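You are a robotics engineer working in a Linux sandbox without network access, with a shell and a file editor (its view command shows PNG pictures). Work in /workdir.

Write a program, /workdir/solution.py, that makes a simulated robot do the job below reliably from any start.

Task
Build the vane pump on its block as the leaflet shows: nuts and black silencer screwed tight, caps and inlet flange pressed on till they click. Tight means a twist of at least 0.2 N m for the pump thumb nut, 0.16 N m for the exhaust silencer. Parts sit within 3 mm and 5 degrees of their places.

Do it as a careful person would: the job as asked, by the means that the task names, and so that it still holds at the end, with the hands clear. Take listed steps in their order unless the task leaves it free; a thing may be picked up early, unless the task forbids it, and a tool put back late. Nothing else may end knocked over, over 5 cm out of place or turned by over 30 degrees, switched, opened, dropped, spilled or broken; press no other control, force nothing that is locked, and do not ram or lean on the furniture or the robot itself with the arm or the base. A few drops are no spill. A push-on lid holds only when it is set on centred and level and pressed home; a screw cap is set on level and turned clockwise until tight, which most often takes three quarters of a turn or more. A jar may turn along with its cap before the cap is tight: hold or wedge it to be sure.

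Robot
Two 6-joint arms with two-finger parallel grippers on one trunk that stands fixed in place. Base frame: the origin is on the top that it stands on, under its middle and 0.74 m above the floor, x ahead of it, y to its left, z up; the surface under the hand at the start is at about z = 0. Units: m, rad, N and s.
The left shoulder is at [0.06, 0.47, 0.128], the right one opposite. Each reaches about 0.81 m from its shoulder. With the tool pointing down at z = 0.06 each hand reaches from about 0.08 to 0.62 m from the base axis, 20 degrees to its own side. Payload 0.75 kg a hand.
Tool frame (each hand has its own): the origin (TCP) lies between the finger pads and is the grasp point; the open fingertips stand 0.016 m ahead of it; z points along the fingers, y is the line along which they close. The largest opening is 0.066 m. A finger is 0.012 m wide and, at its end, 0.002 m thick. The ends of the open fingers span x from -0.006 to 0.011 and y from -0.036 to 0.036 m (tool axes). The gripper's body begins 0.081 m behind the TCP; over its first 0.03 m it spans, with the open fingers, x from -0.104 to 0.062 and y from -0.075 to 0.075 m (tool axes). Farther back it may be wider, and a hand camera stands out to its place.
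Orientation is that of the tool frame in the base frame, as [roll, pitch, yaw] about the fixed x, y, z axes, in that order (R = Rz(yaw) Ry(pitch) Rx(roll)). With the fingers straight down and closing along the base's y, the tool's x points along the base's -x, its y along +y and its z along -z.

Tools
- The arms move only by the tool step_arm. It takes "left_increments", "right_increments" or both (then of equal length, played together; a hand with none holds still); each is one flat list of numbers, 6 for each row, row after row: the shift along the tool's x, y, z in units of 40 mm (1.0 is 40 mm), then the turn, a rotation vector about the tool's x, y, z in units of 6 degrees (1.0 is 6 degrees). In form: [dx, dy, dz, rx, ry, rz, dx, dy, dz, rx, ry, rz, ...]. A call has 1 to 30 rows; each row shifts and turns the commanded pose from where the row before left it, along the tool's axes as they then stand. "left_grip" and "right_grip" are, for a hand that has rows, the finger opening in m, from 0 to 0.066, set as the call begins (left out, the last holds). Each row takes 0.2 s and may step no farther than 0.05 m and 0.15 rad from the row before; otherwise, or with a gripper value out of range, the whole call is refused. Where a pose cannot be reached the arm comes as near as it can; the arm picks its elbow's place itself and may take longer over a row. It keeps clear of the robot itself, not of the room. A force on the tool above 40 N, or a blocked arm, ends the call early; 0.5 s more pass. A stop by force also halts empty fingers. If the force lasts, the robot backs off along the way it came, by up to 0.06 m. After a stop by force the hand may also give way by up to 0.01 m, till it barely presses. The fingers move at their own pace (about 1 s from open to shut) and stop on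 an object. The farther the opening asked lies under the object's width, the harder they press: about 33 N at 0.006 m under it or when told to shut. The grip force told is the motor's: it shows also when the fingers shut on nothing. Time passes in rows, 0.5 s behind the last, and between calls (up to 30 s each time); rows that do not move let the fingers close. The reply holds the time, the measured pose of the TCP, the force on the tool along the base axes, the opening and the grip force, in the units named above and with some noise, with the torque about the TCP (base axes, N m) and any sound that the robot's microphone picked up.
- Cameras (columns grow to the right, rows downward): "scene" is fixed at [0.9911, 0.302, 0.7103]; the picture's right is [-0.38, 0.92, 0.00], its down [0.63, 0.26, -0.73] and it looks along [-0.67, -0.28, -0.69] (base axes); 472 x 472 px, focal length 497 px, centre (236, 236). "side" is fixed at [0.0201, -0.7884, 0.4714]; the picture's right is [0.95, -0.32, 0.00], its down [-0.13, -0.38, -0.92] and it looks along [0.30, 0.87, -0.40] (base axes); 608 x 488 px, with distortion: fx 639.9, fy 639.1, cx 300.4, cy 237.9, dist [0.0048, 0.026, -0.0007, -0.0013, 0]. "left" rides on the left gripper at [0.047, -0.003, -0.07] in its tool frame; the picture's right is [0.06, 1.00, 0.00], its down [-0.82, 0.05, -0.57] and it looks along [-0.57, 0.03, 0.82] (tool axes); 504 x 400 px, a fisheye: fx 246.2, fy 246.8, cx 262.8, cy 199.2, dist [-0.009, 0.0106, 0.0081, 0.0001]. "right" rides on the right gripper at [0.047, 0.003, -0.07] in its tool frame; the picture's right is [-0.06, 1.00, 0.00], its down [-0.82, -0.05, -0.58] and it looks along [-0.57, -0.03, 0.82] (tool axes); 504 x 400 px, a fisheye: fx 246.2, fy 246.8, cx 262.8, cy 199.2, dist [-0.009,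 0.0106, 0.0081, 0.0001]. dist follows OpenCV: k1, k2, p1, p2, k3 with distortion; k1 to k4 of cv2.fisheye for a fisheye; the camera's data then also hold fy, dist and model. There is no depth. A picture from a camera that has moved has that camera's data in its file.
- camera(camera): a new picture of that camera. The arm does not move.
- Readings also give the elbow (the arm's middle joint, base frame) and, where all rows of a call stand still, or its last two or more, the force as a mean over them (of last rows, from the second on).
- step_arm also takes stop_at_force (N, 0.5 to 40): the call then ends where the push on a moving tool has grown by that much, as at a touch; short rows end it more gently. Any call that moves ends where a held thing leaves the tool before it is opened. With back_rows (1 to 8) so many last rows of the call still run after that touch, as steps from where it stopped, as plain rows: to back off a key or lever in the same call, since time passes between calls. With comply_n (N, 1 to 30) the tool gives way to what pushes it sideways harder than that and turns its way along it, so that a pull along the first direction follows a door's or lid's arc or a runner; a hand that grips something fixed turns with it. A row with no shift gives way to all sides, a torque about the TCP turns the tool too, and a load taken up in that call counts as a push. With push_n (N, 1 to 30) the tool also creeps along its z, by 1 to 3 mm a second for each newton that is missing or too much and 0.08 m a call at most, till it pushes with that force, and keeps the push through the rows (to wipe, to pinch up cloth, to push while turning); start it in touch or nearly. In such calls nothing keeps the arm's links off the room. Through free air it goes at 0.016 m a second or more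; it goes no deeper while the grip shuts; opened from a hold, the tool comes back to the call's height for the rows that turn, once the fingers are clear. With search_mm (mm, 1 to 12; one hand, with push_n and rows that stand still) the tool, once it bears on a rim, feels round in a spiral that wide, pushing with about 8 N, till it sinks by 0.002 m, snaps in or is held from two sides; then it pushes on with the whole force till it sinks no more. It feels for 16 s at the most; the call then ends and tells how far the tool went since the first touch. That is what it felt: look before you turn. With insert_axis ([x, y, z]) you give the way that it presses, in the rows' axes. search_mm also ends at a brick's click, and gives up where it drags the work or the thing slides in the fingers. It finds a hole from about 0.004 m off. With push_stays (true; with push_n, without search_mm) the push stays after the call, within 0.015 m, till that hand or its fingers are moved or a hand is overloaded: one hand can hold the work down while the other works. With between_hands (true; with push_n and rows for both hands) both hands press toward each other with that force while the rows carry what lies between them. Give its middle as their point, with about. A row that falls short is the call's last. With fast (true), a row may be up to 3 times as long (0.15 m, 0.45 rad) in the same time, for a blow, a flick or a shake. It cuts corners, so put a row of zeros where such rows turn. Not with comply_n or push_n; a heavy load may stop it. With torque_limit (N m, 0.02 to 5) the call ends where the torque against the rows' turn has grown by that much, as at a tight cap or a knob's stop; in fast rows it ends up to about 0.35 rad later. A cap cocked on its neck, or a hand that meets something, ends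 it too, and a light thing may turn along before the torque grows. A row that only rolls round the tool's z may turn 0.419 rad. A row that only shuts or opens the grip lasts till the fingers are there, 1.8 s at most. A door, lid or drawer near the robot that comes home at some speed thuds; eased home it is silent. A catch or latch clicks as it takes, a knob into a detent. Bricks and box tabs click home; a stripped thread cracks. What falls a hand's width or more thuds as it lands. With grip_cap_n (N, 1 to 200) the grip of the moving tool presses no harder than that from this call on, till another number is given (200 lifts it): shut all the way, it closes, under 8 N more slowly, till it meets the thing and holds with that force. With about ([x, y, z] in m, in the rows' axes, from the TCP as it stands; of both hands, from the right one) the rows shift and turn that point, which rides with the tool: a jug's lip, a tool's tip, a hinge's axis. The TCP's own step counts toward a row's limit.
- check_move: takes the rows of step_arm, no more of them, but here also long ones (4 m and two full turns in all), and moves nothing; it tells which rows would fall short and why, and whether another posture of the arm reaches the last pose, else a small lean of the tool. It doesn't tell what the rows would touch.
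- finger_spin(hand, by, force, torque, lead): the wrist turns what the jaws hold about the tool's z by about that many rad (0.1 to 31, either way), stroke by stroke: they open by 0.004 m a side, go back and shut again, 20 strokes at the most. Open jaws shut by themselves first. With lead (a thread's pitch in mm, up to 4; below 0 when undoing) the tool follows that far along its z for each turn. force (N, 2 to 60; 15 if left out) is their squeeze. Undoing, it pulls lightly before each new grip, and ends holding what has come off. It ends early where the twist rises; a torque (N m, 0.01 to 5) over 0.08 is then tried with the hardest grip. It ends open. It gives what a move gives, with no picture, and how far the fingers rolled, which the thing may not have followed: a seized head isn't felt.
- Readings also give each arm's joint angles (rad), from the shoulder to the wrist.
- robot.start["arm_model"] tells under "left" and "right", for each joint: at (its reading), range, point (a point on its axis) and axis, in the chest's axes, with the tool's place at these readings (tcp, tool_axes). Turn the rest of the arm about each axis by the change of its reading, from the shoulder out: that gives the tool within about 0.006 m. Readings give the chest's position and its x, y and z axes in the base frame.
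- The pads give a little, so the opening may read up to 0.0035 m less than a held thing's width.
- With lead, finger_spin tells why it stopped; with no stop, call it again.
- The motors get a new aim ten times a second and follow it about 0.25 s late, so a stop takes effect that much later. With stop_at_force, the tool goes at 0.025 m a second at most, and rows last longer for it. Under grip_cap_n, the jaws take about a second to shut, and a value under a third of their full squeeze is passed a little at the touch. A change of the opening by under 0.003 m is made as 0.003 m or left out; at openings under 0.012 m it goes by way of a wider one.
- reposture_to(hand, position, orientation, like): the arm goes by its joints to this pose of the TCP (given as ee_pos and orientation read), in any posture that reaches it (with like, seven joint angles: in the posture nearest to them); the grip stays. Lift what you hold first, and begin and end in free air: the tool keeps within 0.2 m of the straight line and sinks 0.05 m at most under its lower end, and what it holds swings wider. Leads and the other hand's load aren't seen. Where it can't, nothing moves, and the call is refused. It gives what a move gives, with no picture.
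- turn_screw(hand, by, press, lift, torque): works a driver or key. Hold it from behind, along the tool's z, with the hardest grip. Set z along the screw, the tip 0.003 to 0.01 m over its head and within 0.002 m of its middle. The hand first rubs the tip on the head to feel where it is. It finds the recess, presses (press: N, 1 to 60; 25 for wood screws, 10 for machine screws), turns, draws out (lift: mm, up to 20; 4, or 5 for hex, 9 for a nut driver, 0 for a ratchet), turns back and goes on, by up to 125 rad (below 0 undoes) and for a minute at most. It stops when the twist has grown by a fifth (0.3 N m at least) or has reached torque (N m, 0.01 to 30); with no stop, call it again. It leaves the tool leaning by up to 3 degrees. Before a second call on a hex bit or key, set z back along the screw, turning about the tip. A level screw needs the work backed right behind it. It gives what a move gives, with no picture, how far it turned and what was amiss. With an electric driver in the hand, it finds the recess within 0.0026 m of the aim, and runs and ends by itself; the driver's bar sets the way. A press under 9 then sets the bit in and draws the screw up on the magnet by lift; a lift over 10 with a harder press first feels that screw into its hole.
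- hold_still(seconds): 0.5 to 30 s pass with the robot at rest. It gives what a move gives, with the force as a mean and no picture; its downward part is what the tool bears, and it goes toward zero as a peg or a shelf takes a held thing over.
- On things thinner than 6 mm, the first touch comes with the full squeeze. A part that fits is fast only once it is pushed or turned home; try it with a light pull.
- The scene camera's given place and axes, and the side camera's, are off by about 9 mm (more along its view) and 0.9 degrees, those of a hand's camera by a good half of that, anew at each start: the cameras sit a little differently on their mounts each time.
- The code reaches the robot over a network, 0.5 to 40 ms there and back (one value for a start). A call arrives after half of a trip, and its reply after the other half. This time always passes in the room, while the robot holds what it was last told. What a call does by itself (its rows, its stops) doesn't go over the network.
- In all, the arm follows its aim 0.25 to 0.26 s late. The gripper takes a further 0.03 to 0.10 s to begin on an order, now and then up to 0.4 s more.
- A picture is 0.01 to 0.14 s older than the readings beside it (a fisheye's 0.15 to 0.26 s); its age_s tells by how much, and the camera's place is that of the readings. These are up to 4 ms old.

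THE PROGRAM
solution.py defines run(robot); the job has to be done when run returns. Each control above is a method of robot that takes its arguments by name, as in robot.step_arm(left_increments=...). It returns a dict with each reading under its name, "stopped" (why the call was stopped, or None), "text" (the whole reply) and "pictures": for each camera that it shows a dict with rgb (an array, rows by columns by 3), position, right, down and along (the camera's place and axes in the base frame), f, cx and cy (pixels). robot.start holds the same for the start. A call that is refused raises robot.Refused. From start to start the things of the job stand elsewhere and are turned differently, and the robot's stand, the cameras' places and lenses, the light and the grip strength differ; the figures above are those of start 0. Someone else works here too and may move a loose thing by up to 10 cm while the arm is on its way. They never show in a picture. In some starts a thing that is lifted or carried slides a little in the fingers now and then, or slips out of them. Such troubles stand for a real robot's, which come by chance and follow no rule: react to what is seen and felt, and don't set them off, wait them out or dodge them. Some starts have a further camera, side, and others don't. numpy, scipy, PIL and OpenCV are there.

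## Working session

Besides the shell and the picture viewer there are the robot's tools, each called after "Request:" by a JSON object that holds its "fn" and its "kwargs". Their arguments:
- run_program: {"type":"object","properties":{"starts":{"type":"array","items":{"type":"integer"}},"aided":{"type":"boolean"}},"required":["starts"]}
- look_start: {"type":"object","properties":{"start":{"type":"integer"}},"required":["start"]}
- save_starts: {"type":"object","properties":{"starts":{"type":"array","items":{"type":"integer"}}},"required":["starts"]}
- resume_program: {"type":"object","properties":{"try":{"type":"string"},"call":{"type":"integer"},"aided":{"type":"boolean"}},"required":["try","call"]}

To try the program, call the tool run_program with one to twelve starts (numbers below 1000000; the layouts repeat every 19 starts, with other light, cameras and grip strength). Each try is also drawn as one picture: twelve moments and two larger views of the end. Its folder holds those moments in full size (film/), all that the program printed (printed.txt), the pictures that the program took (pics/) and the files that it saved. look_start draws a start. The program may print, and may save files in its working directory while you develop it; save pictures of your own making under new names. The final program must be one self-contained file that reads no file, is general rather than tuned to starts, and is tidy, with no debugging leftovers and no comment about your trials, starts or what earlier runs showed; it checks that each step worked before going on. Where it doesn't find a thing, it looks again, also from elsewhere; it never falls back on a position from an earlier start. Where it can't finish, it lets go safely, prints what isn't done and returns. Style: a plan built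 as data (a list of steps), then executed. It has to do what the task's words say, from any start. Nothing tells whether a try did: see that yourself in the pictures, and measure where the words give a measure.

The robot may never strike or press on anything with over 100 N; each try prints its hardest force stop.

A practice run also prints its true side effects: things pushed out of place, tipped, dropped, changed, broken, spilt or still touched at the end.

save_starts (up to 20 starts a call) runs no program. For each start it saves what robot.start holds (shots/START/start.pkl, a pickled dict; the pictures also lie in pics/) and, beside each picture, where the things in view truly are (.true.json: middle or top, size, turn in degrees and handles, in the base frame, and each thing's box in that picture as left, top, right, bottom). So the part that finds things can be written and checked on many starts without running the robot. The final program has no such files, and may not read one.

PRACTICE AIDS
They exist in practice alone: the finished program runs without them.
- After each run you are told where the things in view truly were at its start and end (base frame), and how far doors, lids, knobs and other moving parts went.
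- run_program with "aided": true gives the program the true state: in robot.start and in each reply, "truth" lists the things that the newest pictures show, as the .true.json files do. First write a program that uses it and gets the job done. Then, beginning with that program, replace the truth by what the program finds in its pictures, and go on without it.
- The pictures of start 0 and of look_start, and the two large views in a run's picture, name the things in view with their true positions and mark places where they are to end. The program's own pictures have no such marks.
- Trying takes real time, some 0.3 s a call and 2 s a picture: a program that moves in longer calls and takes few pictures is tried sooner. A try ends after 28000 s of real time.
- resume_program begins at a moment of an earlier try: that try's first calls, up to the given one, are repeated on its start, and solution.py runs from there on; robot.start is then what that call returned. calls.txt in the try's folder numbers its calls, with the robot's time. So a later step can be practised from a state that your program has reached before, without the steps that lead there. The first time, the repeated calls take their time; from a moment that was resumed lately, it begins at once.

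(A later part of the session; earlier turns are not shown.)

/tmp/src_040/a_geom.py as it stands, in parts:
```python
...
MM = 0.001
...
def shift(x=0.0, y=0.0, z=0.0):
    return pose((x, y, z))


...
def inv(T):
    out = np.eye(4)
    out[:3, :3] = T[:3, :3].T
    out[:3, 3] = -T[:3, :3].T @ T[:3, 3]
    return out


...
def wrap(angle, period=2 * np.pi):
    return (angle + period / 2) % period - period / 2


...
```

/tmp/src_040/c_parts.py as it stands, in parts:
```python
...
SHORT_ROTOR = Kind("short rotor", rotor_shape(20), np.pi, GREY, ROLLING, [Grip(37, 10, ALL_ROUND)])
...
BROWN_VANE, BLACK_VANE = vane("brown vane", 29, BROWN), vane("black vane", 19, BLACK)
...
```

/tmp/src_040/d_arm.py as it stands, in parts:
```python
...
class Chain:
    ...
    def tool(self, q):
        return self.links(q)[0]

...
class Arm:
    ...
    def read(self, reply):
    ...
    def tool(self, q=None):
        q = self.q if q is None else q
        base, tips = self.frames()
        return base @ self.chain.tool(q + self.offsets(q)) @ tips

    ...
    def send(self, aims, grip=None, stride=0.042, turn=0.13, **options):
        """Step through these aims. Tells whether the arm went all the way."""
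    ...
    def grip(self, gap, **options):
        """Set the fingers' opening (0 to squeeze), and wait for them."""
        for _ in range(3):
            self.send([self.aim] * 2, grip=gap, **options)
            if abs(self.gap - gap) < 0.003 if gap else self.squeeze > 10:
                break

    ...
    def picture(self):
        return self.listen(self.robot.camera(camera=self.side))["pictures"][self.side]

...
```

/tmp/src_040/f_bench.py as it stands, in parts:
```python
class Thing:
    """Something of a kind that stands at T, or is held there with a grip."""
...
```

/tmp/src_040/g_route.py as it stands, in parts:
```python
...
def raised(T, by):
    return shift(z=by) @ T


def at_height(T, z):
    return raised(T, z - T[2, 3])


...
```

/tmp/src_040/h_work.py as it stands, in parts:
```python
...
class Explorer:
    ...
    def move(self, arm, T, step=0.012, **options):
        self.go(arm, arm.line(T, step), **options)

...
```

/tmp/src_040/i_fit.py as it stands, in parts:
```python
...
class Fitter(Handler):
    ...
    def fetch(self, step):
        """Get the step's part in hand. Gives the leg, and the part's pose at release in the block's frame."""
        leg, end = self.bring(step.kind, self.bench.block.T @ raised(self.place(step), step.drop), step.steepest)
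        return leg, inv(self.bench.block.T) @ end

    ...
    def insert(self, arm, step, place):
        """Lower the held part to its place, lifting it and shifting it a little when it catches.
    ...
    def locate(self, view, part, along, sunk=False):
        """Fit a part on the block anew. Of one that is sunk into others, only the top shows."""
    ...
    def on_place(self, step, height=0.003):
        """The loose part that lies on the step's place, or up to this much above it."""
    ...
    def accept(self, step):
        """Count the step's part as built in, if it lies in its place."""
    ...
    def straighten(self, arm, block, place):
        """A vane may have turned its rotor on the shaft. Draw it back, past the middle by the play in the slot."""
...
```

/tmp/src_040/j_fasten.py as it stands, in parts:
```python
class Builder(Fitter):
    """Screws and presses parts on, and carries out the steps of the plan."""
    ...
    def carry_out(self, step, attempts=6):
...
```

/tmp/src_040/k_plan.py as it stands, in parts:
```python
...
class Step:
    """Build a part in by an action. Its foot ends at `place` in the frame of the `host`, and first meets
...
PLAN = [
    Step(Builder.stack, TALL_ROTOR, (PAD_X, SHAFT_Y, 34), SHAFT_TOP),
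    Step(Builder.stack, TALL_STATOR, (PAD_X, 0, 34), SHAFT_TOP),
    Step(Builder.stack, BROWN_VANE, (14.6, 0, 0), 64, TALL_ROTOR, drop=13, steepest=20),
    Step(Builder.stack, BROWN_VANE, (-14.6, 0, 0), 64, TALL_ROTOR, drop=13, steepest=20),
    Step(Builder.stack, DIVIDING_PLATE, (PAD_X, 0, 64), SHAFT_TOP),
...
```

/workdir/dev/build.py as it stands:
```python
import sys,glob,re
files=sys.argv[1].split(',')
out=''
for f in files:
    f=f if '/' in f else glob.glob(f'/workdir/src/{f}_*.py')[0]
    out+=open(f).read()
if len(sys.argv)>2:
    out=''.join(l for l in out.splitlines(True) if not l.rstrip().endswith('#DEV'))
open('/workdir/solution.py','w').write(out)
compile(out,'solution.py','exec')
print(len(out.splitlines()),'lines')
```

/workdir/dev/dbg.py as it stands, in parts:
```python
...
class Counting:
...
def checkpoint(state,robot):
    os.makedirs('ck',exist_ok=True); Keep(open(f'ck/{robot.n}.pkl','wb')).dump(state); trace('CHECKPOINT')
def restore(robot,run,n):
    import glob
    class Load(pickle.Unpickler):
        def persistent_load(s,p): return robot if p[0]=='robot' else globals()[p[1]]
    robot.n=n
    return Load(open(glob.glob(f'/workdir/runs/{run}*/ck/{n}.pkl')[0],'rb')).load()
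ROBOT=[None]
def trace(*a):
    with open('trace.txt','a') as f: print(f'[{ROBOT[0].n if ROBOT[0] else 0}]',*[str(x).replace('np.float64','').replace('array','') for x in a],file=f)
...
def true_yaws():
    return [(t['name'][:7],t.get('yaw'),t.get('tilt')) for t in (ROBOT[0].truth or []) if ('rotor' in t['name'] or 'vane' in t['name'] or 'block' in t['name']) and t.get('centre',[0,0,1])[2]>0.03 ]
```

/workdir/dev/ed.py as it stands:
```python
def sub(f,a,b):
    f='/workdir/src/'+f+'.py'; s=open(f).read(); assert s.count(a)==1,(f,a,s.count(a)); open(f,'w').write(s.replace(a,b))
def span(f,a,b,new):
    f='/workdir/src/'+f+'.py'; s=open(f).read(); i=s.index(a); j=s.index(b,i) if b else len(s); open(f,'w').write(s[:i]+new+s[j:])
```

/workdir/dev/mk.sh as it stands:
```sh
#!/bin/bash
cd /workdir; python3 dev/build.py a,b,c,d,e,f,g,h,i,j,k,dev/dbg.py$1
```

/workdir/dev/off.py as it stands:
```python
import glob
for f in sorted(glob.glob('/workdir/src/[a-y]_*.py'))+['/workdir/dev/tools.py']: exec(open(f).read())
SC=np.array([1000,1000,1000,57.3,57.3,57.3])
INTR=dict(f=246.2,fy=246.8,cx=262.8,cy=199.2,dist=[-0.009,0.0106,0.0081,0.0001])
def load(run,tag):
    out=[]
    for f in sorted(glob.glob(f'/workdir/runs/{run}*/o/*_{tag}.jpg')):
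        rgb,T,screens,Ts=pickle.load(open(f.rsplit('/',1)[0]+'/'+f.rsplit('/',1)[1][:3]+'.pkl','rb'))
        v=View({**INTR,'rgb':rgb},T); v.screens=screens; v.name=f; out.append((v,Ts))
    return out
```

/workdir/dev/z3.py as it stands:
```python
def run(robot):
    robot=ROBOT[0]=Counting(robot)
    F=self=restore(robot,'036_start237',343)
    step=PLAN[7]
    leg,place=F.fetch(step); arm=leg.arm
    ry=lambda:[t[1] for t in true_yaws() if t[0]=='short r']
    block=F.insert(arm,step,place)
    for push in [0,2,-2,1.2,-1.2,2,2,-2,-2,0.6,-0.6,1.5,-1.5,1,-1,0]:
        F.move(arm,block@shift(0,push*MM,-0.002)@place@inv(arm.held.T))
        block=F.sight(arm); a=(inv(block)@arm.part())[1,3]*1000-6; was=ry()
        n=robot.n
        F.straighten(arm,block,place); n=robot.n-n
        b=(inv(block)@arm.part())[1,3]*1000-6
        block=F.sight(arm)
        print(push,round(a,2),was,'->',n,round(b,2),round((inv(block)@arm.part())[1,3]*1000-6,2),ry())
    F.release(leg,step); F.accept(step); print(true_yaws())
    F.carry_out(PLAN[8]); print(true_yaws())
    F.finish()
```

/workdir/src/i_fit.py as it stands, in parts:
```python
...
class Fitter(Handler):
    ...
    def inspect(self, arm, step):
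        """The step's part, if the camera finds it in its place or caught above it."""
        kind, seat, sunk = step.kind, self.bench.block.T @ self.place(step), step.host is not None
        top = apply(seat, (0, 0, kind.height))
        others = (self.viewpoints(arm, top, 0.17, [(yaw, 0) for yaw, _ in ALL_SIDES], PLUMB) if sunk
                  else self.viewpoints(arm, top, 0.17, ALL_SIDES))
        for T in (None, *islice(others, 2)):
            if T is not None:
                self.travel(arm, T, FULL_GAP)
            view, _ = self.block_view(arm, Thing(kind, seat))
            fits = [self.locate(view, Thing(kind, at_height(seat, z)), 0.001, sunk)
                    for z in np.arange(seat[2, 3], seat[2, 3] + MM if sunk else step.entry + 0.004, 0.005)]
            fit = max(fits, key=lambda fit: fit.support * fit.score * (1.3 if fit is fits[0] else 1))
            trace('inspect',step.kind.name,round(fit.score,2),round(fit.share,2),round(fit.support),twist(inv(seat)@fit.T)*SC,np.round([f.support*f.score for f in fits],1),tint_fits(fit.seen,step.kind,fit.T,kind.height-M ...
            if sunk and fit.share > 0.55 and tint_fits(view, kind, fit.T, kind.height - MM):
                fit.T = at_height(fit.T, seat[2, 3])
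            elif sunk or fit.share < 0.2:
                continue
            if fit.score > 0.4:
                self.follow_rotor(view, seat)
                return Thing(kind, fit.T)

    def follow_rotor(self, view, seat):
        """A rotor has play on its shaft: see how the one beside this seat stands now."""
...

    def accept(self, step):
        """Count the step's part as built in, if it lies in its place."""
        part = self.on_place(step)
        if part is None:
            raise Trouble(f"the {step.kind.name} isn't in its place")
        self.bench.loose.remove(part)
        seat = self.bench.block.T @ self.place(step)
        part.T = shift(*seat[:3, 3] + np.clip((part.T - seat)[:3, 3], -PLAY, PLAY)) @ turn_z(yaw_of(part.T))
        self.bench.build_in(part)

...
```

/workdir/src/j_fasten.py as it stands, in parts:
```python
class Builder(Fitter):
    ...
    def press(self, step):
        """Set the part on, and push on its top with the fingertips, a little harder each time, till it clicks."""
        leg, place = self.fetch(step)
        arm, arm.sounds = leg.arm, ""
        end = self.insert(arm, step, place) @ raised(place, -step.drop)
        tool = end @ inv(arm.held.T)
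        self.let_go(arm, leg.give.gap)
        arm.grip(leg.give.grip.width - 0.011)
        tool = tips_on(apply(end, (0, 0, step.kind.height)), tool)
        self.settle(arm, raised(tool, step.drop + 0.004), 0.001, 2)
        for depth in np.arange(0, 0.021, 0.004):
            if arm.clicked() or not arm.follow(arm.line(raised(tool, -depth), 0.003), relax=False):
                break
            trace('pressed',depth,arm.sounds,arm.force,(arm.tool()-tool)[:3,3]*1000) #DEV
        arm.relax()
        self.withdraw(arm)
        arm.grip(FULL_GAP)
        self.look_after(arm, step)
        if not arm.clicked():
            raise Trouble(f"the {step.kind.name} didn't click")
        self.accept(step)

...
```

Request:
{"fn": "run_program", "kwargs": {"starts": [239,240,241,242,243,244,245,246], "aided": true}}

```text
start 239: the program ran to its end; ended at 2385 s after 1225 calls; force stops 0; side effects: none; picture: runs/040_start239/film.png
truly, at the start (base frame, m): tall rotor middle [0.077, -0.203, 0.015], turned 140.0 degrees; tall stator middle [0.169, 0.248, 0.015], turned 2.0 degrees; dividing plate middle [0.45, 0.233, 0.005], turned -90.0 degrees; short rotor middle [0.519, -0.137, 0.01], turned -47.0 degrees; short stator middle [0.211, -0.382, 0.01], turned 100.0 degrees; end plate middle [0.434, -0.253, 0.006], turned 180.0 degrees; brown vane middle [0.24, 0.004, 0.019], turned -90.0 degrees; brown vane middle [0.24, -0.032, 0.019], turned -90.0 degrees; black vane middle [0.24, -0.068, 0.014], turned -90.0 degrees; black vane middle [0.24, -0.104, 0.014], turned -90.0 degrees; pump thumb nut middle [0.304, -0.308, 0.009], turned 135.0 degrees; pump thumb nut middle [0.481, -0.013, 0.009], turned 138.0 degrees; shaft cap middle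 [0.406, -0.489, 0.009], turned 116.0 degrees; inlet flange middle [0.337, 0.254, 0.015], turned 114.0 degrees; ballast cap middle [0.326, 0.103, 0.009], turned -141.0 degrees; exhaust silencer middle [0.165, 0.03, 0.016], turned -124.0 degrees
truly, at the end (base frame, m): tall rotor middle [0.39, -0.044, 0.049], turned 90.0 degrees; tall stator middle [0.391, -0.05, 0.049], turned -90.0 degrees; dividing plate middle [0.391, -0.05, 0.069], turned -90.0 degrees; short rotor middle [0.39, -0.044, 0.084], turned -90.0 degrees; short stator middle [0.39, -0.049, 0.084], turned -90.0 degrees; end plate middle [0.39, -0.05, 0.1], turned -90.0 degrees; brown vane middle [0.376, -0.044, 0.049], turned 90.0 degrees; brown vane middle [0.404, -0.044, 0.049], turned -90.0 degrees; black vane middle [0.404, -0.044, 0.084], turned -88.0 degrees; black vane middle [0.376, -0.044, 0.084], turned 87.0 degrees; pump thumb nut middle [0.39, -0.092, 0.115], turned -70.0 degrees; pump thumb nut middle [0.39, -0.008, 0.115], turned 86.0 degrees; shaft cap middle [0.39, -0.044, 0.117], turned -154.0 degrees; inlet flange middle [0.318, 0.001, 0.047], turned 99.0 degrees; ballast cap middle [0.318, -0.05, 0.042], turned 40.0 degrees; exhaust silencer middle [0.318, -0.101, 0.052], turned -158.0 degrees
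stack the short rotor: the short rotor isn't between the fingers
screw the pump thumb nut: the pump thumb nut isn't between the fingers
The pump is built.

start 240: the program ran to its end; ended at 2185 s after 1181 calls; force stops 1, the hardest at 40 N; side effects: none; picture: runs/040_start240/film.png
truly, at the start (base frame, m): tall rotor middle [0.331, 0.254, 0.015], turned -161.0 degrees; tall stator middle [0.15, 0.324, 0.015], turned 48.0 degrees; dividing plate middle [0.485, 0.464, 0.005], turned -89.0 degrees; short rotor middle [0.264, 0.226, 0.01], turned -67.0 degrees; short stator middle [0.426, -0.234, 0.01], turned 150.0 degrees; end plate middle [0.269, -0.113, 0.006], turned 80.0 degrees; brown vane middle [0.14, 0.154, 0.019], turned -90.0 degrees; brown vane middle [0.14, 0.118, 0.019], turned -90.0 degrees; black vane middle [0.14, 0.082, 0.014], turned -90.0 degrees; black vane middle [0.14, 0.046, 0.014], turned -90.0 degrees; pump thumb nut middle [0.387, -0.006, 0.009], turned -120.0 degrees; pump thumb nut middle [0.146, -0.055, 0.009], turned -75.0 degrees; shaft cap middle [0.348, -0.069, 0.009], turned 93.0 degrees; inlet flange middle [0.394, 0.166, 0.015], turned -128.0 degrees; ballast cap middle [0.099, 0.209, 0.009], turned -15.0 degrees; exhaust silencer middle [0.253, 0.368, 0.016], turned 161.0 degrees
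truly, at the end (base frame, m): tall rotor middle [0.29, 0.106, 0.049], turned -89.0 degrees; tall stator middle [0.29, 0.099, 0.049], turned -90.0 degrees; dividing plate middle [0.29, 0.1, 0.069], turned -90.0 degrees; short rotor middle [0.29, 0.106, 0.084], turned -89.0 degrees; short stator middle [0.291, 0.1, 0.084], turned -90.0 degrees; end plate middle [0.29, 0.1, 0.1], turned -90.0 degrees; brown vane middle [0.276, 0.106, 0.049], turned 92.0 degrees; brown vane middle [0.305, 0.106, 0.049], turned -91.0 degrees; black vane middle [0.305, 0.106, 0.084], turned -93.0 degrees; black vane middle [0.275, 0.105, 0.084], turned 92.0 degrees; pump thumb nut middle [0.29, 0.058, 0.115], turned -14.0 degrees; pump thumb nut middle [0.29, 0.142, 0.115], turned 45.0 degrees; shaft cap middle [0.29, 0.106, 0.117], turned 63.0 degrees; inlet flange middle [0.218, 0.151, 0.047], turned -158.0 degrees; ballast cap middle [0.218, 0.1, 0.041], turned 60.0 degrees; exhaust silencer middle [0.218, 0.049, 0.052], turned 60.0 degrees
stack the tall stator: the left arm was stopped: out of reach
The pump is built.

start 241: the program ran to its end; ended at 2416 s after 1211 calls; force stops 0; side effects: none; picture: runs/040_start241/film.png
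truly, at the start (base frame, m): tall rotor middle [0.107, -0.009, 0.015], turned 123.0 degrees; tall stator middle [0.253, 0.204, 0.015], turned 77.0 degrees; dividing plate middle [0.21, 0.327, 0.005], turned 165.0 degrees; short rotor middle [0.374, -0.363, 0.01], turned 0.0 degrees; short stator middle [0.479, -0.305, 0.01], turned 84.0 degrees; end plate middle [0.3, -0.221, 0.006], turned -82.0 degrees; brown vane middle [0.19, 0.054, 0.019], turned -90.0 degrees; brown vane middle [0.19, 0.018, 0.019], turned -90.0 degrees; black vane middle [0.19, -0.018, 0.014], turned -90.0 degrees; black vane middle [0.19, -0.054, 0.014], turned -90.0 degrees; pump thumb nut middle [0.47, -0.144, 0.009], turned 164.0 degrees; pump thumb nut middle [0.08, -0.166, 0.009], turned -30.0 degrees; shaft cap middle [0.194, -0.255, 0.009], turned 153.0 degrees; inlet flange middle [0.398, 0.168, 0.015], turned 30.0 degrees; ballast cap middle [0.067, 0.095, 0.009], turned -36.0 degrees; exhaust silencer middle [0.446, -0.08, 0.016], turned 158.0 degrees
truly, at the end (base frame, m): tall rotor middle [0.34, 0.006, 0.049], turned 91.0 degrees; tall stator middle [0.34, 0.0, 0.049], turned -90.0 degrees; dividing plate middle [0.34, 0.0, 0.069], turned -90.0 degrees; short rotor middle [0.34, 0.006, 0.084], turned 90.0 degrees; short stator middle [0.34, -0.001, 0.084], turned -90.0 degrees; end plate middle [0.34, 0.0, 0.1], turned -90.0 degrees; brown vane middle [0.325, 0.005, 0.049], turned 91.0 degrees; brown vane middle [0.354, 0.005, 0.049], turned -90.0 degrees; black vane middle [0.355, 0.005, 0.084], turned -95.0 degrees; black vane middle [0.325, 0.006, 0.084], turned 89.0 degrees; pump thumb nut middle [0.34, -0.042, 0.115], turned -74.0 degrees; pump thumb nut middle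 [0.34, 0.042, 0.115], turned 166.0 degrees; shaft cap middle [0.34, 0.006, 0.117], turned -177.0 degrees; inlet flange middle [0.268, 0.051, 0.047], turned 30.0 degrees; ballast cap middle [0.268, 0.0, 0.041], turned 103.0 degrees; exhaust silencer middle [0.268, -0.051, 0.052], turned -112.0 degrees
screw the exhaust silencer: the right arm was stopped: out of reach
The pump is built.

start 242: the program ran to its end; ended at 2162 s after 1125 calls; force stops 0; side effects: none; picture: runs/040_start242/film.png
truly, at the start (base frame, m): tall rotor middle [0.182, 0.197, 0.015], turned -130.0 degrees; tall stator middle [0.019, 0.214, 0.015], turned 81.0 degrees; dividing plate middle [0.237, 0.328, 0.005], turned 75.0 degrees; short rotor middle [0.33, -0.029, 0.01], turned -118.0 degrees; short stator middle [0.021, -0.131, 0.01], turned -3.0 degrees; end plate middle [0.158, -0.247, 0.006], turned -2.0 degrees; brown vane middle [0.09, 0.054, 0.019], turned -90.0 degrees; brown vane middle [0.09, 0.018, 0.019], turned -90.0 degrees; black vane middle [0.09, -0.018, 0.014], turned -90.0 degrees; black vane middle [0.09, -0.054, 0.014], turned -90.0 degrees; pump thumb nut middle [0.325, -0.233, 0.009], turned -97.0 degrees; pump thumb nut middle [0.195, -0.365, 0.009], turned 96.0 degrees; shaft cap middle [0.383, -0.28, 0.009], turned -30.0 degrees; inlet flange middle [0.336, 0.05, 0.015], turned -46.0 degrees; ballast cap middle [0.399, 0.342, 0.009], turned -103.0 degrees; exhaust silencer middle [0.329, -0.152, 0.016], turned 32.0 degrees
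truly, at the end (base frame, m): tall rotor middle [0.24, 0.005, 0.049], turned -88.0 degrees; tall stator middle [0.24, -0.001, 0.049], turned -90.0 degrees; dividing plate middle [0.24, 0.0, 0.069], turned -90.0 degrees; short rotor middle [0.24, 0.005, 0.084], turned -87.0 degrees; short stator middle [0.24, 0.0, 0.084], turned -90.0 degrees; end plate middle [0.24, -0.001, 0.1], turned -90.0 degrees; brown vane middle [0.226, 0.005, 0.049], turned 90.0 degrees; brown vane middle [0.254, 0.006, 0.049], turned -90.0 degrees; black vane middle [0.225, 0.005, 0.084], turned 90.0 degrees; black vane middle [0.254, 0.006, 0.084], turned -88.0 degrees; pump thumb nut middle [0.24, -0.042, 0.115], turned 35.0 degrees; pump thumb nut middle [0.24, 0.042, 0.115], turned -102.0 degrees; shaft cap middle [0.24, 0.006, 0.117], turned 18.0 degrees; inlet flange middle [0.168, 0.051, 0.047], turned -150.0 degrees; ballast cap middle [0.168, 0.0, 0.041], turned 63.0 degrees; exhaust silencer middle [0.168, -0.051, 0.052], turned -22.0 degrees
The pump is built.

start 243: the program ran to its end; ended at 2127 s after 1116 calls; force stops 0; side effects: none; picture: runs/040_start243/film.png
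truly, at the start (base frame, m): tall rotor middle [0.178, 0.258, 0.015], turned 104.0 degrees; tall stator middle [0.364, 0.149, 0.015], turned -72.0 degrees; dividing plate middle [0.445, 0.327, 0.005], turned 94.0 degrees; short rotor middle [0.199, -0.284, 0.01], turned 36.0 degrees; short stator middle [0.297, -0.39, 0.01], turned 163.0 degrees; end plate middle [0.333, -0.263, 0.006], turned -134.0 degrees; brown vane middle [0.24, 0.004, 0.019], turned -90.0 degrees; brown vane middle [0.24, -0.032, 0.019], turned -90.0 degrees; black vane middle [0.24, -0.068, 0.014], turned -90.0 degrees; black vane middle [0.24, -0.104, 0.014], turned -90.0 degrees; pump thumb nut middle [0.439, -0.403, 0.009], turned 67.0 degrees; pump thumb nut middle [0.468, -0.32, 0.009], turned 86.0 degrees; shaft cap middle [0.472, -0.097, 0.009], turned 97.0 degrees; inlet flange middle [0.481, 0.238, 0.015], turned -13.0 degrees; ballast cap middle [0.26, 0.106, 0.009], turned -80.0 degrees; exhaust silencer middle [0.187, 0.065, 0.016], turned -162.0 degrees
truly, at the end (base frame, m): tall rotor middle [0.39, -0.044, 0.049], turned 90.0 degrees; tall stator middle [0.39, -0.051, 0.049], turned -90.0 degrees; dividing plate middle [0.39, -0.05, 0.069], turned -90.0 degrees; short rotor middle [0.39, -0.044, 0.084], turned 90.0 degrees; short stator middle [0.39, -0.05, 0.084], turned -90.0 degrees; end plate middle [0.39, -0.051, 0.1], turned -90.0 degrees; brown vane middle [0.376, -0.044, 0.049], turned 90.0 degrees; brown vane middle [0.404, -0.045, 0.049], turned -90.0 degrees; black vane middle [0.405, -0.044, 0.084], turned -90.0 degrees; black vane middle [0.376, -0.044, 0.084], turned 91.0 degrees; pump thumb nut middle [0.39, -0.008, 0.115], turned -133.0 degrees; pump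 thumb nut middle [0.39, -0.092, 0.115], turned -150.0 degrees; shaft cap middle [0.39, -0.044, 0.117], turned 67.0 degrees; inlet flange middle [0.318, 0.001, 0.047], turned -29.0 degrees; ballast cap middle [0.318, -0.05, 0.041], turned 136.0 degrees; exhaust silencer middle [0.318, -0.101, 0.052], turned -15.0 degrees
press the shaft cap: the shaft cap isn't in its place
The pump is built.

start 244: the program ran to its end; ended at 2075 s after 1111 calls; force stops 0; side effects: none; picture: runs/040_start244/film.png
truly, at the start (base frame, m): tall rotor middle [0.224, 0.382, 0.015], turned 163.0 degrees; tall stator middle [0.217, 0.202, 0.015], turned 170.0 degrees; dividing plate middle [0.356, 0.453, 0.005], turned 67.0 degrees; short rotor middle [0.446, -0.322, 0.01], turned 10.0 degrees; short stator middle [0.276, -0.348, 0.01], turned 175.0 degrees; end plate middle [0.294, -0.214, 0.006], turned 172.0 degrees; brown vane middle [0.19, 0.104, 0.019], turned -90.0 degrees; brown vane middle [0.19, 0.068, 0.019], turned -90.0 degrees; black vane middle [0.19, 0.032, 0.014], turned -90.0 degrees; black vane middle [0.19, -0.004, 0.014], turned -90.0 degrees; pump thumb nut middle [0.355, 0.231, 0.009], turned 80.0 degrees; pump thumb nut middle [0.44, 0.176, 0.009], turned 47.0 degrees; shaft cap middle [0.403, -0.097, 0.009], turned -116.0 degrees; inlet flange middle [0.396, 0.284, 0.015], turned -7.0 degrees; ballast cap middle [0.391, 0.178, 0.009], turned 153.0 degrees; exhaust silencer middle [0.123, 0.05, 0.016], turned 152.0 degrees
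truly, at the end (base frame, m): tall rotor middle [0.34, 0.056, 0.049], turned -91.0 degrees; tall stator middle [0.34, 0.049, 0.049], turned -90.0 degrees; dividing plate middle [0.34, 0.05, 0.069], turned -90.0 degrees; short rotor middle [0.34, 0.056, 0.084], turned 91.0 degrees; short stator middle [0.34, 0.049, 0.084], turned -90.0 degrees; end plate middle [0.34, 0.051, 0.1], turned -90.0 degrees; brown vane middle [0.325, 0.057, 0.049], turned 90.0 degrees; brown vane middle [0.354, 0.056, 0.049], turned -91.0 degrees; black vane middle [0.354, 0.056, 0.084], turned -90.0 degrees; black vane middle [0.324, 0.056, 0.084], turned 87.0 degrees; pump thumb nut middle [0.34, 0.092, 0.115], turned 156.0 degrees; pump thumb nut middle [0.34, 0.008, 0.115], turned 126.0 degrees; shaft cap middle [0.34, 0.056, 0.117], turned -88.0 degrees; inlet flange middle [0.268, 0.101, 0.047], turned -24.0 degrees; ballast cap middle [0.268, 0.05, 0.041], turned -133.0 degrees; exhaust silencer middle [0.268, -0.001, 0.052], turned 7.0 degrees
The pump is built.

start 245: the program ran to its end; ended at 2182 s after 1141 calls; force stops 0; side effects: none; picture: runs/040_start245/film.png
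truly, at the start (base frame, m): tall rotor middle [0.457, 0.031, 0.015], turned 177.0 degrees; tall stator middle [0.227, 0.392, 0.015], turned 155.0 degrees; dividing plate middle [0.091, 0.167, 0.005], turned -139.0 degrees; short rotor middle [0.353, -0.207, 0.01], turned 50.0 degrees; short stator middle [0.22, -0.193, 0.01], turned 113.0 degrees; end plate middle [0.473, -0.346, 0.006], turned -35.0 degrees; brown vane middle [0.24, 0.104, 0.019], turned -90.0 degrees; brown vane middle [0.24, 0.068, 0.019], turned -90.0 degrees; black vane middle [0.24, 0.032, 0.014], turned -90.0 degrees; black vane middle [0.24, -0.004, 0.014], turned -90.0 degrees; pump thumb nut middle [0.435, -0.261, 0.009], turned -72.0 degrees; pump thumb nut middle [0.503, 0.122, 0.009], turned 31.0 degrees; shaft cap middle [0.592, -0.212, 0.009], turned -168.0 degrees; inlet flange middle [0.424, 0.418, 0.015], turned 95.0 degrees; ballast cap middle [0.226, 0.205, 0.009], turned 91.0 degrees; exhaust silencer middle [0.518, -0.027, 0.016], turned -153.0 degrees
truly, at the end (base frame, m): tall rotor middle [0.39, 0.055, 0.049], turned 92.0 degrees; tall stator middle [0.39, 0.05, 0.049], turned -90.0 degrees; dividing plate middle [0.39, 0.051, 0.069], turned -90.0 degrees; short rotor middle [0.39, 0.056, 0.084], turned 91.0 degrees; short stator middle [0.39, 0.051, 0.084], turned -90.0 degrees; end plate middle [0.39, 0.051, 0.1], turned -90.0 degrees; brown vane middle [0.375, 0.055, 0.049], turned 92.0 degrees; brown vane middle [0.404, 0.056, 0.049], turned -89.0 degrees; black vane middle [0.405, 0.056, 0.084], turned -86.0 degrees; black vane middle [0.376, 0.056, 0.084], turned 91.0 degrees; pump thumb nut middle [0.39, 0.092, 0.115], turned 95.0 degrees; pump thumb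 nut middle [0.39, 0.008, 0.115], turned 80.0 degrees; shaft cap middle [0.39, 0.056, 0.117], turned -107.0 degrees; inlet flange middle [0.318, 0.101, 0.047], turned 52.0 degrees; ballast cap middle [0.318, 0.05, 0.041], turned 150.0 degrees; exhaust silencer middle [0.318, -0.001, 0.052], turned 109.0 degrees
The pump is built.

start 246: the program ran to its end; ended at 2130 s after 1124 calls; force stops 0; side effects: none; picture: runs/040_start246/film.png
truly, at the start (base frame, m): tall rotor middle [0.372, 0.188, 0.015], turned 94.0 degrees; tall stator middle [0.181, 0.246, 0.015], turned 94.0 degrees; dividing plate middle [-0.002, 0.167, 0.005], turned -121.0 degrees; short rotor middle [0.073, -0.07, 0.01], turned 130.0 degrees; short stator middle [0.112, -0.277, 0.01], turned -69.0 degrees; end plate middle [0.391, -0.326, 0.006], turned 140.0 degrees; brown vane middle [0.14, 0.104, 0.019], turned -90.0 degrees; brown vane middle [0.14, 0.068, 0.019], turned -90.0 degrees; black vane middle [0.14, 0.032, 0.014], turned -90.0 degrees; black vane middle [0.14, -0.004, 0.014], turned -90.0 degrees; pump thumb nut middle [0.41, -0.038, 0.009], turned 2.0 degrees; pump thumb nut middle [0.242, -0.152, 0.009], turned -34.0 degrees; shaft cap middle [0.196, -0.165, 0.009], turned 83.0 degrees; inlet flange middle [0.263, 0.243, 0.015], turned 100.0 degrees; ballast cap middle [0.121, 0.156, 0.009], turned -145.0 degrees; exhaust silencer middle [0.391, 0.1, 0.016], turned 148.0 degrees
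truly, at the end (base frame, m): tall rotor middle [0.29, 0.056, 0.049], turned 90.0 degrees; tall stator middle [0.29, 0.049, 0.049], turned -90.0 degrees; dividing plate middle [0.29, 0.051, 0.069], turned -90.0 degrees; short stator middle [0.29, 0.05, 0.084], turned -90.0 degrees; end plate middle [0.29, 0.051, 0.1], turned -90.0 degrees; brown vane middle [0.275, 0.056, 0.049], turned 89.0 degrees; brown vane middle [0.305, 0.056, 0.049], turned -91.0 degrees; black vane middle [0.304, 0.056, 0.084], turned -90.0 degrees; black vane middle [0.276, 0.056, 0.084], turned 89.0 degrees; pump thumb nut middle [0.29, 0.008, 0.115], turned 115.0 degrees; pump thumb nut middle [0.29, 0.092, 0.115], turned 109.0 degrees; shaft cap middle [0.29, 0.056, 0.117], turned 103.0 degrees; inlet flange middle [0.218, 0.101, 0.047], turned 100.0 degrees; ballast cap middle [0.218, 0.05, 0.042], turned 80.0 degrees; exhaust silencer middle [0.218, -0.001, 0.052], turned 25.0 degrees; vacuum grease carton middle [0.61, -0.47, 0.023], turned -81.0 degrees
The pump is built.
```

```bash
cd /workdir; for s in 240 241 243; do echo == $s; grep -B12 -A6 TROUBLE runs/040_start$s/trace.txt | grep -v REPLY | cut -c1-190; grep "out of reach\|short" runs/040_start$s/replies.txt | cut -c1-250; done
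```

```text
== 240
[102] INSERTED [ 0.08  0.46  0.15  0.63 -0.07 -0.39]
[107] block 0.67 129 [ 0.62 -0.16 -0.05 -0.16  0.14 -0.02] 10
[107] inspect tall rotor 0.74 0.69 29 [-0.35 -0.29  0.03  0.01 -0.02 -0.38] [21.6 21.  18.9  3.9  4.4  2.6  3.8  1.8  1.3  2.3  1.1  1.3  1.4  1.4  1.5  2.2  2.   2.9] True 11
[107] CHECKPOINT
[107] ===== 1 stack the tall stator 268.4
[107] route tall stator ['left 7/8 (0.1,0.2) [0.29 0.1 ]']
[113] refit tall stator 0.72 1.0 [-1.26 -0.13  1.12  0.72  0.07 -0.46] 12
[115] refit tall stator 0.79 1.0 [-0.12  0.39 -0.47  0.44  0.1   0.13] 13
[117] STOP out of reach [-0.3 -1.   7.1] [ 1.16 -0.34  2.62 -0.16  0.92 -1.15]
[119] STOP out of reach [ 0.9 -0.4  8.2] [ 1.16 -0.34  2.63 -0.16  0.91 -1.14]
[120] TROUBLE the left arm was stopped: out of reach
[121] route tall stator ['left 1/0 (0.2,0.3) [0.29 0.1 ]']
[123] route tall stator ['left 24/23 (0.4,0.5) [0.29 0.1 ]']
[125] route tall stator ['left 3/4 (1.1,0.2) [0.29 0.1 ]']
117 step_arm {} left hand out of reach, approached as far as the arm can: row 2 (row 2: the arm would meet the robot's body; short by 0.009 m and 0.0 rad)
119 step_arm {} left hand out of reach, approached as far as the arm can: row 2 (row 2: the arm would meet the robot's body; short by 0.01 m and 0.0 rad)
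122 check_move {} left hand would fall short: row 19, 20, 21, 22, 23 (row 19: the arm would meet the robot's body; short by 0.025 m and 0.0 rad; no clear posture reaches the last pose from here; it does with the tool turned by [0.017, 0.262, 0.0] rad
124 check_move {} left hand would fall short: row 24, 25, 26, 27, 28 (row 24: the arm would meet the robot's body; short by 0.043 m and 0.0 rad; no clear posture reaches the last pose from here; it does with the tool turned by [0.175, 0.157, -0.105] 
126 check_move {} left hand would fall short: row 11 (row 11: the arm would meet the robot's body; short by 0.008 m and 0.0 rad; no clear posture reaches the last pose from here; it does with the tool turned by [0.192, 0.175, 0.017] rad about the bas
== 241
[928] settle 3 [2.7  0.82 0.31]
[931] held 30.3 25.9 0.66 0.98 [ 0.96  2.6  -0.11 -0.47  0.09 -0.37] 188
[933] held 30.3 24.5 0.62 0.98 [-0.03  0.09  0.17 -0.1  -0.21 -0.08] 189
[939] route exhaust silencer ['right 45/45 (0.9,0.8) [ 0.3  -0.16]', 'right 0/0 (0.0,0.0) [ 0.27 -0.05]']
[946] refit exhaust silencer 0.83 0.97 [-1.24 -2.97 -0.48 -1.1  -0.06  0.01] 190
[948] refit exhaust silencer 0.79 0.98 [ 0.17 -0.02  0.46 -0.09 -0.15  0.  ] 191
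[952] settle 3 [-2.2   0.36  0.45]
[955] held 30.3 29.5 0.71 0.99 [0.53 1.77 0.48 0.16 0.16 0.16] 192
[956] STOP out of reach [17.2 14.4  3.1] [0.69 0.51 0.98 0.55 2.19 0.89]
[958] STOP out of reach [17.1 14.7  4. ] [0.69 0.52 0.96 0.55 2.19 0.9 ]
[959] TROUBLE the right arm was stopped: out of reach
[962] held 30.3 32.4 0.78 0.99 [ 0.07  0.04 -0.12  0.07  0.22  0.07] 193
[969] route exhaust silencer ['right 0/0 (0.0,0.0) [ 0.27 -0.05]']
[973] refit exhaust silencer 0.7 0.98 [-0.05 -0.8   0.27 -0.07  0.11  0.  ] 194
[975] refit exhaust silencer 0.69 0.99 [-0.13  0.14  0.39 -0.08  0.04 -0.  ] 195
[979] settle 3 [0.44 1.85 0.78]
[982] held 30.3 33.0 0.73 0.99 [-0.13  0.51 -0.15  0.07 -0.08 -0.  ] 196
956 step_arm {} right hand out of reach, approached as far as the arm can: row 29 (row 29: joint 5 at its end (1 is at the shoulder); short by 0.01 m and 0.035 rad)
958 step_arm {} right hand out of reach, approached as far as the arm can: row 4 (row 4: joint 5 at its end (1 is at the shoulder); short by 0.01 m and 0.035 rad)
== 243
[977] lower 120 [-0.2  -0.93 -2.53] [-2.2 -2.5  2.8]
[978] lower 117 [-0.02  0.27 -0.98] [-13.1 -14.8  -4.3]
[979] lower 114 [0.22 0.35 0.54] [17.7 19.9  3.4]
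[980] lower 111 [-0.02  0.87 -0.65] [7.6 8.6 6.7]
[981] lower 109 [-0.1   0.76  0.87] [-6.6 -5.3  0.5]
[982] held 20.7 13.2 0.66 1.0 [ 0.04 -0.01 -0.07  0.05 -0.03  0.01] 219
[982] block 0.82 106 [0.55 0.01 0.32 0.06 0.05 0.08] 220
[982] INSERTED [-0.56 -0.01 -3.99  0.06  0.11  0.05]
[989] settle 2 [ 0.5  -0.26  3.08]
[994] block 0.8 124 [0.24 0.06 0.14 0.08 0.09 0.06] 221
[994] inspect shaft cap 0.72 0.98 12 [-0.11  1.16  5.01 -0.1   0.03 -0.  ] [6.2 8.6 7. ] True 222
[994] TROUBLE the shaft cap isn't in its place
[994] route shaft cap ['right 4/4 (0.2,0.2) [ 0.39 -0.04]']
[999] refit shaft cap 0.73 0.96 [-0.73 -3.72 -2.14  0.14 -0.02  0.  ] 223
[1001] refit shaft cap 0.82 0.96 [ 0.37  1.36  0.77 -0.02 -0.01  0.  ] 224
[1005] settle 3 [ 0.76 -0.34 -1.65]
[1008] held 20.7 13.5 0.71 0.96 [ 0.01 -0.6  -0.27 -0.08  4.6   0.01] 225
```

```bash
cd /workdir; for s in 239 240 241 242 243 244 245 246; do echo == $s; sed -n '/===== 7/,/===== 9/p' runs/040_start$s/trace.txt | grep "INSERTED\|aside\|drawn\|\] rotor" | sed -E "s/\('(tall ro|brown v)', [-0-9.]+, [0-9]+\),? ?//g; s/'short r'/R/; s/'black v'/v/g; s/  +/ /g" | cut -c1-150; done
```

```text
== 239
[403] INSERTED [ 0.6 0.83 4.92 0.34 -0.33 -0.04]
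[418] INSERTED [ 0.39 1.86 4.86 0.85 -0.72 0.09]
[433] INSERTED [ 1.56 -0.31 -5.04 -0.14 -0.09 -0.01]
[433] aside -0.26 [(R, -90.0, 0), (v, -91.0, 1)]
[442] rotor 0.97 [28.84 6.26 75.08 0. -0.01 -0.06] [(R, -90.0, 0), (v, -88.0, 0)]
[472] INSERTED [ 0.11 -0.04 -2.97 -0.07 -0.09 -0.11]
[472] aside 0.32 [(R, -90.0, 0), (v, -88.0, 0), (v, 90.0, 1)]
[477] rotor 0.96 [29.4 6.16 74.42 0.01 0.01 -0.26] [(R, -90.0, 0), (v, -88.0, 0), (v, 87.0, 0)]
== 240
[436] INSERTED [-0.39 -1.86 5.9 -0.79 -0.26 -0.2 ]
[448] INSERTED [-0.33 -0.21 5.66 -0.39 -0.16 -0.24]
[464] INSERTED [ 0.95 1.09 -3.75 0.12 0.11 -0.19]
[464] aside 1.83 [(R, -89.0, 0), (v, -90.0, 2)]
[465] drawn -0.7 -0.12
[466] drawn -0.7 -0.18
[467] drawn -0.7 -0.08
[468] drawn -0.7 -0.09
[473] rotor 0.95 [29.09 6.46 74.8 -0.02 -0.02 -2.78] [(R, -93.0, 0), (v, -94.0, 0)]
[499] INSERTED [ 0.79 -0.06 -2.55 0.27 -0.09 -0. ]
[499] aside 1.26 [(R, -93.0, 0), (v, -94.0, 0), (v, 87.0, 0)]
[500] drawn -0.63 0.05
[501] drawn -0.63 -0.19
[506] rotor 0.93 [29.52 6.75 75.15 -0.03 0.01 0.53] [(R, -89.0, 0), (v, -93.0, 0), (v, 92.0, 0)]
== 241
[453] INSERTED [-0.21 -0.44 -1.71 -0.06 -0.1 0.21]
[453] aside -0.84 [(R, 89.0, 0), (v, -90.0, 0)]
[454] drawn 0.42 -0.06
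[459] rotor 0.95 [28.77 5.66 74.41 0.03 -0.04 -0.43] [(R, 90.0, 0), (v, -95.0, 0)]
[489] INSERTED [ 0.73 -0.37 -2.63 -0.12 -0.08 -0.15]
[489] aside 0.14 [(R, 90.0, 0), (v, -95.0, 0), (v, 90.0, 2)]
[498] rotor 0.97 [28.7 5.82 74.49 0.02 -0.04 -0.27] [(R, 90.0, 0), (v, -95.0, 0), (v, 89.0, 0)]
== 242
[395] INSERTED [-0.24 -1.44 5.98 -0.83 0.19 -0.45]
[408] INSERTED [ 0.39 -0.54 -3.95 -0.14 -0.42 0.16]
[408] aside 0.1 [(R, -89.0, 0), (v, -87.0, 1)]
[413] rotor 0.95 [28.57 5.99 74.84 0.02 -0.02 1.22] [(R, -89.0, 0), (v, -87.0, 0)]
[441] INSERTED [ 0.84 -1.2 -1.32 -0.1 -0.05 -0.34]
[441] aside 0.86 [(R, -90.0, 0), (v, 91.0, 0), (v, -88.0, 0)]
[442] drawn -0.43 -1.06
[443] drawn -0.43 -0.87
[448] rotor 0.9 [29.24 5.7 74.77 0.02 0.01 2.49] [(R, -87.0, 0), (v, 90.0, 0), (v, -88.0, 0)]
== 243
[394] INSERTED [ 0.07 0.46 -3.46 0.15 0.35 0.21]
[394] aside -0.25 [(R, 90.0, 0), (v, -90.0, 2)]
[401] rotor 0.93 [28.77 5.67 75.26 0.02 -0. -0.48] [(R, 90.0, 0), (v, -90.0, 0)]
[429] INSERTED [ 0.67 0.5 -2.45 -0.18 0.1 -0.17]
[429] aside -0.7 [(R, 90.0, 0), (v, -90.0, 0), (v, 89.0, 4)]
[430] drawn 0.35 0.56
[435] rotor 0.91 [29.78 6.13 75.45 0.01 0.04 -0.52] [(R, 90.0, 0), (v, -90.0, 0), (v, 91.0, 0)]
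== 244
[407] INSERTED [-0.52 0.04 5.82 -0.12 -0.03 -0.17]
[420] INSERTED [ 1.01 -0.37 -2.96 -0.06 -0.19 -0.07]
[420] aside -1.07 [(R, 89.0, 0), (v, -90.0, 1)]
[421] drawn 0.53 -0.35
[422] drawn 0.53 1.21
[423] drawn 0.53 0.23
[428] rotor 0.91 [28.73 6.3 74.99 -0.02 -0.02 -0.16] [(R, 90.0, 0), (v, -90.0, 0)]
[456] INSERTED [ 0.41 -0.56 -5.94 -0.23 -0.21 0.13]
[456] aside 0.9 [(R, 90.0, 0), (v, -90.0, 0), (v, 90.0, 5)]
[457] drawn -0.45 -0.6
[465] rotor 0.93 [28.84 5.93 75.22 -0.01 -0.02 1.09] [(R, 91.0, 0), (v, -90.0, 0), (v, 87.0, 0)]
== 245
[386] INSERTED [-0.17 0.26 -2.83 -0.16 -0.34 -0.01]
[386] aside 0.32 [(R, 90.0, 0), (v, -90.0, 0)]
[391] rotor 0.92 [29.19 6.19 74.53 0. -0.02 0.55] [(R, 90.0, 0), (v, -86.0, 0)]
[420] INSERTED [ 0.54 0.26 -2.66 0.25 0.42 0.33]
[420] aside -0.22 [(R, 91.0, 0), (v, -86.0, 0), (v, 91.0, 1)]
[425] rotor 0.93 [29.24 6.1 75.09 0.01 -0.01 0.72] [(R, 91.0, 0), (v, -86.0, 0), (v, 91.0, 0)]
== 246
[366] INSERTED [ 0.71 -0.22 -5.42 -0.05 -0.39 -0.12]
[366] aside -1.04 [(R, 89.0, 0), (v, -90.0, 0)]
[367] drawn 0.52 -0.64
[368] drawn 0.52 0.43
[373] rotor 0.89 [28.75 6.04 75.49 0.01 -0.04 -0.71] [(R, 90.0, 0), (v, -90.0, 0)]
[403] INSERTED [-0.61 0.03 -4.47 0.31 0.12 -0.06]
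[403] aside 0.19 [(R, 90.0, 0), (v, -90.0, 0), (v, 89.0, 4)]
[412] rotor 0.9 [29.32 5.91 75.77 0.02 -0.02 -0.38] [(R, 90.0, 0), (v, -90.0, 0), (v, 89.0, 0)]
```

```bash
cd /workdir; cat dev/crop.py | head -20; python3 dev/crop.py 45 4 5 040_start243:222,223,224; grep -n "" runs/040_start243/trace.txt | sed -n '/TROUBLE/,/===== 14/p' | grep -v "lower\|block" | cut -c1-170 | head -24; grep -n "snap\|pop" runs/040_start243/replies.txt | cut -c1-120
```

```text
import pickle,glob,sys
exec(open('/workdir/dev/off.py').read())
# crop.py radius scale cols run:n ...
r,s,cols=int(sys.argv[1]),float(sys.argv[2]),int(sys.argv[3]); ims=[]
for a in sys.argv[4:]:
    run,ns=a.split(':')
    for n in map(int,ns.split(',')):
        f=glob.glob(f'/workdir/runs/{run}/o/{n:03d}.pkl')[0]; rgb,T,scr,Ts=pickle.load(open(f,'rb'))
        v=View({**INTR,'rgb':rgb},T); c=(v.project(apply(Ts[0],(0,0,0.015)))*2).astype(int).clip(0,[1008,800])
        j=glob.glob(f[:-4]+'_*.jpg')[0]; im=cv2.copyMakeBorder(cv2.imread(j),2*r,2*r,2*r,2*r,0)[c[1]:c[1]+4*r,c[0]:c[0]+4*r]
        im=cv2.resize(im,None,fx=s/2,fy=s/2,interpolation=cv2.INTER_CUBIC); cv2.putText(im,run[-2:]+' '+j.split('/')[-1][:-4],(3,14),0,0.5,(0,255,255)); ims.append(im)
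while len(ims)%cols: ims.append(0*ims[0])
cv2.imwrite('/workdir/v/a.png',np.vstack([np.hstack(ims[i:i+cols]) for i in range(0,len(ims),cols)]))
653:[994] TROUBLE the shaft cap isn't in its place
654:[994] route shaft cap ['right 4/4 (0.2,0.2) [ 0.39 -0.04]']
655:[999] refit shaft cap 0.73 0.96 [-0.73 -3.72 -2.14  0.14 -0.02  0.  ] 223
656:[1001] refit shaft cap 0.82 0.96 [ 0.37  1.36  0.77 -0.02 -0.01  0.  ] 224
657:[1005] settle 3 [ 0.76 -0.34 -1.65]
658:[1007] REPLY step_arm None {'heard': 'pop'}
659:[1008] held 20.7 13.5 0.71 0.96 [ 0.01 -0.6  -0.27 -0.08  4.6   0.01] 225
660:[1010] held 20.7 14.1 0.74 0.96 [-0.83 -0.17  3.58 -0.11 -5.86  0.01] 226
662:[1012] settle 1 [ 0.47 -0.25 -0.36]
663:[1013] held 20.7 14.8 0.78 0.96 [ 0.02 -0.    0.06  0.03  0.01  0.  ] 228
665:[1013] settle 0 [ 0.68  0.27 -0.24]
671:[1019] held 20.7 15.1 0.79 0.96 [-0.05  0.01 -0.02 -0.02 -0.04  0.  ] 230
673:[1019] INSERTED [ 0.21  0.21 -4.32 -0.07 -0.1  -0.32]
674:[1026] settle 2 [0.2  0.03 4.14]
675:[1027] REPLY step_arm None {'heard': 'snap'}
676:[1027] pressed 0.0 snap [ 8.8  8.8 15. ] [-0.19 -0.19  0.61]
678:[1032] inspect shaft cap 0.77 0.95 14 [-0.1  -0.9   0.56  0.06 -0.05  0.  ] [11.  11.2  9. ] True 233
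679:[1032] CHECKPOINT
680:[1032] ===== 14 press the ballast cap 1975.5
984:984 step_arm {'right_grip': 0.034999999999999996} heard: snap
1007:1007 step_arm {} heard: pop
1027:1027 step_arm {} heard: snap
1059:1059 step_arm {} heard: snap
1110:1110 step_arm {} heard: snap
```

View /workdir/v/a.png

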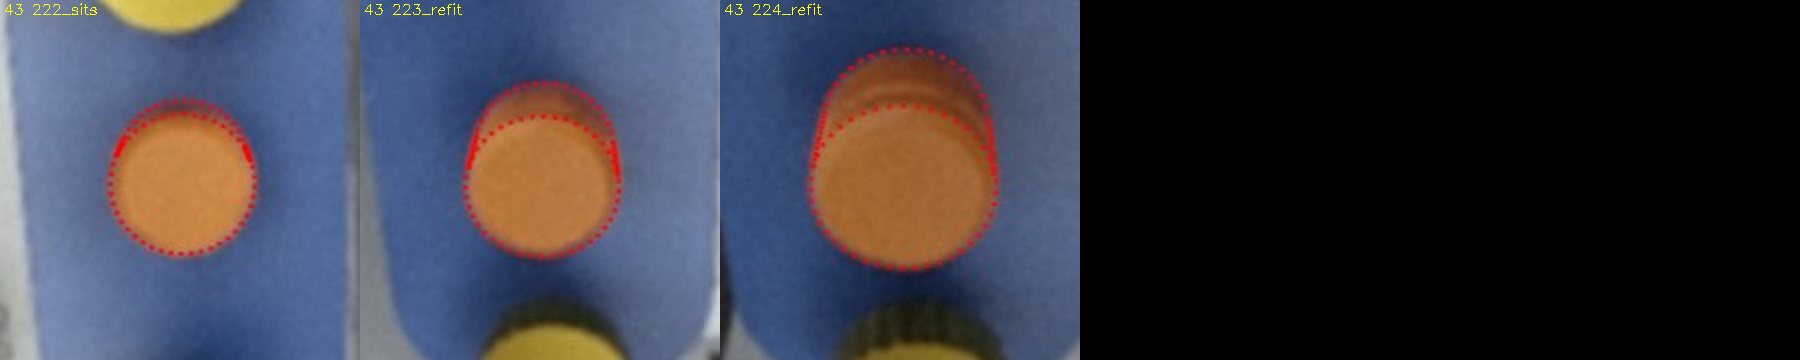

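```bash
cd /workdir; cat > /tmp/e3.py <<'E'
exec(open('/workdir/dev/ed.py').read())
sub('i_fit','''"""The step's part, if the camera finds it in its place or caught above it."""''','''"""The step's part, if the camera finds it in its place or, after further looks, caught above it."""''')
sub('i_fit','''        for T in (None, *islice(others, 2)):
''','''        heights = np.arange(seat[2, 3], seat[2, 3] + MM if sunk else step.entry + 0.004, 0.005)
        merits, part = np.zeros(len(heights)), None
        for T in (None, *islice(others, 2)):
''')
sub('i_fit','''            fits = [self.locate(view, Thing(kind, at_height(seat, z)), 0.001, sunk)
                    for z in np.arange(seat[2, 3], seat[2, 3] + MM if sunk else step.entry + 0.004, 0.005)]
            fit = max(fits, key=lambda fit: fit.support * fit.score * (1.3 if fit is fits[0] else 1))
''','''            fits = [self.locate(view, Thing(kind, at_height(seat, z)), 0.001, sunk) for z in heights]
            merits += [fit.support * fit.score * (1.3 if fit is fits[0] else 1) for fit in fits]
            fit = fits[np.argmax(merits)]
''')
sub('i_fit','''                return Thing(kind, fit.T)

    def follow_rotor''','''                part = Thing(kind, fit.T)
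                if fit.T[2, 3] < seat[2, 3] + 0.003:
                    break
        return part

    def follow_rotor''')
sub('i_fit','''    def accept(self, step):
        """Count the step's part as built in, if it lies in its place."""
        part = self.on_place(step)''','''    def accept(self, step, height=0.003):
        """Count the step's part as built in, if it lies in its place."""
        part = self.on_place(step, height)''')
sub('j_fasten','''didn't click")
        self.accept(step)''','''didn't click")
        self.accept(step, step.drop + 0.003)''')
E
python3 /tmp/e3.py; cat > dev/z4.py <<'E'

def run(robot):
    robot=ROBOT[0]=Counting(robot)
    F=self=restore(robot,'036_start237',151)
    for s in PLAN[4:7]: F.carry_out(s)
    step=Step(Builder.stack, BROWN_VANE, (14.6, 0, 0), 94, SHORT_ROTOR, drop=12, steepest=20)
    leg,place=F.fetch(step); arm=leg.arm
    block=F.insert(arm,step,place); F.straighten(arm,block,place)
    H=arm.held; tool0=block@at_height(place,0.074)@inv(H.T)
    checkpoint((F,tool0),robot); print('checkpoint',robot.n)
    bed(robot,F,arm,tool0,[(9.5,0.6,0),(9.5,0,0),(9.5,0.6,3),(5,0.6,0),(1,0.6,0)],10)
def bed(robot,F,arm,tool0,variants,count):
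    def ry():
        arm.picture()
        t=[t for t in robot.truth if t['name']=='brown vane' and t['centre'][2]>0.07]
        return (round(wrap(t[0]['yaw']-90,180)) if t else np.nan)
    res={v:[] for v in variants}
    for k in range(count):
        for v in variants:
            fall,side,cap=v
            F.move(arm,shift(0,side*MM*(-1)**k,fall*MM)@tool0,0.003)
            if cap: arm.send([arm.aim]*3,grip=0,grip_cap_n=cap); trace('soft',arm.squeeze,arm.gap)
            z=(arm.tool()-tool0)[:3,3]*1000
            arm.grip(0.013,grip_cap_n=200)
            y=ry(); res[v].append(y); trace(v,z,y,true_yaws()[:2])
            F.move(arm,raised(tool0,0.0005),0.003); arm.grip(0)
    for v in variants: print(v,res[v],round(np.nanstd(res[v]),1))
E
dev/mk.sh ,dev/z4.py
```

```text
2161 lines
```

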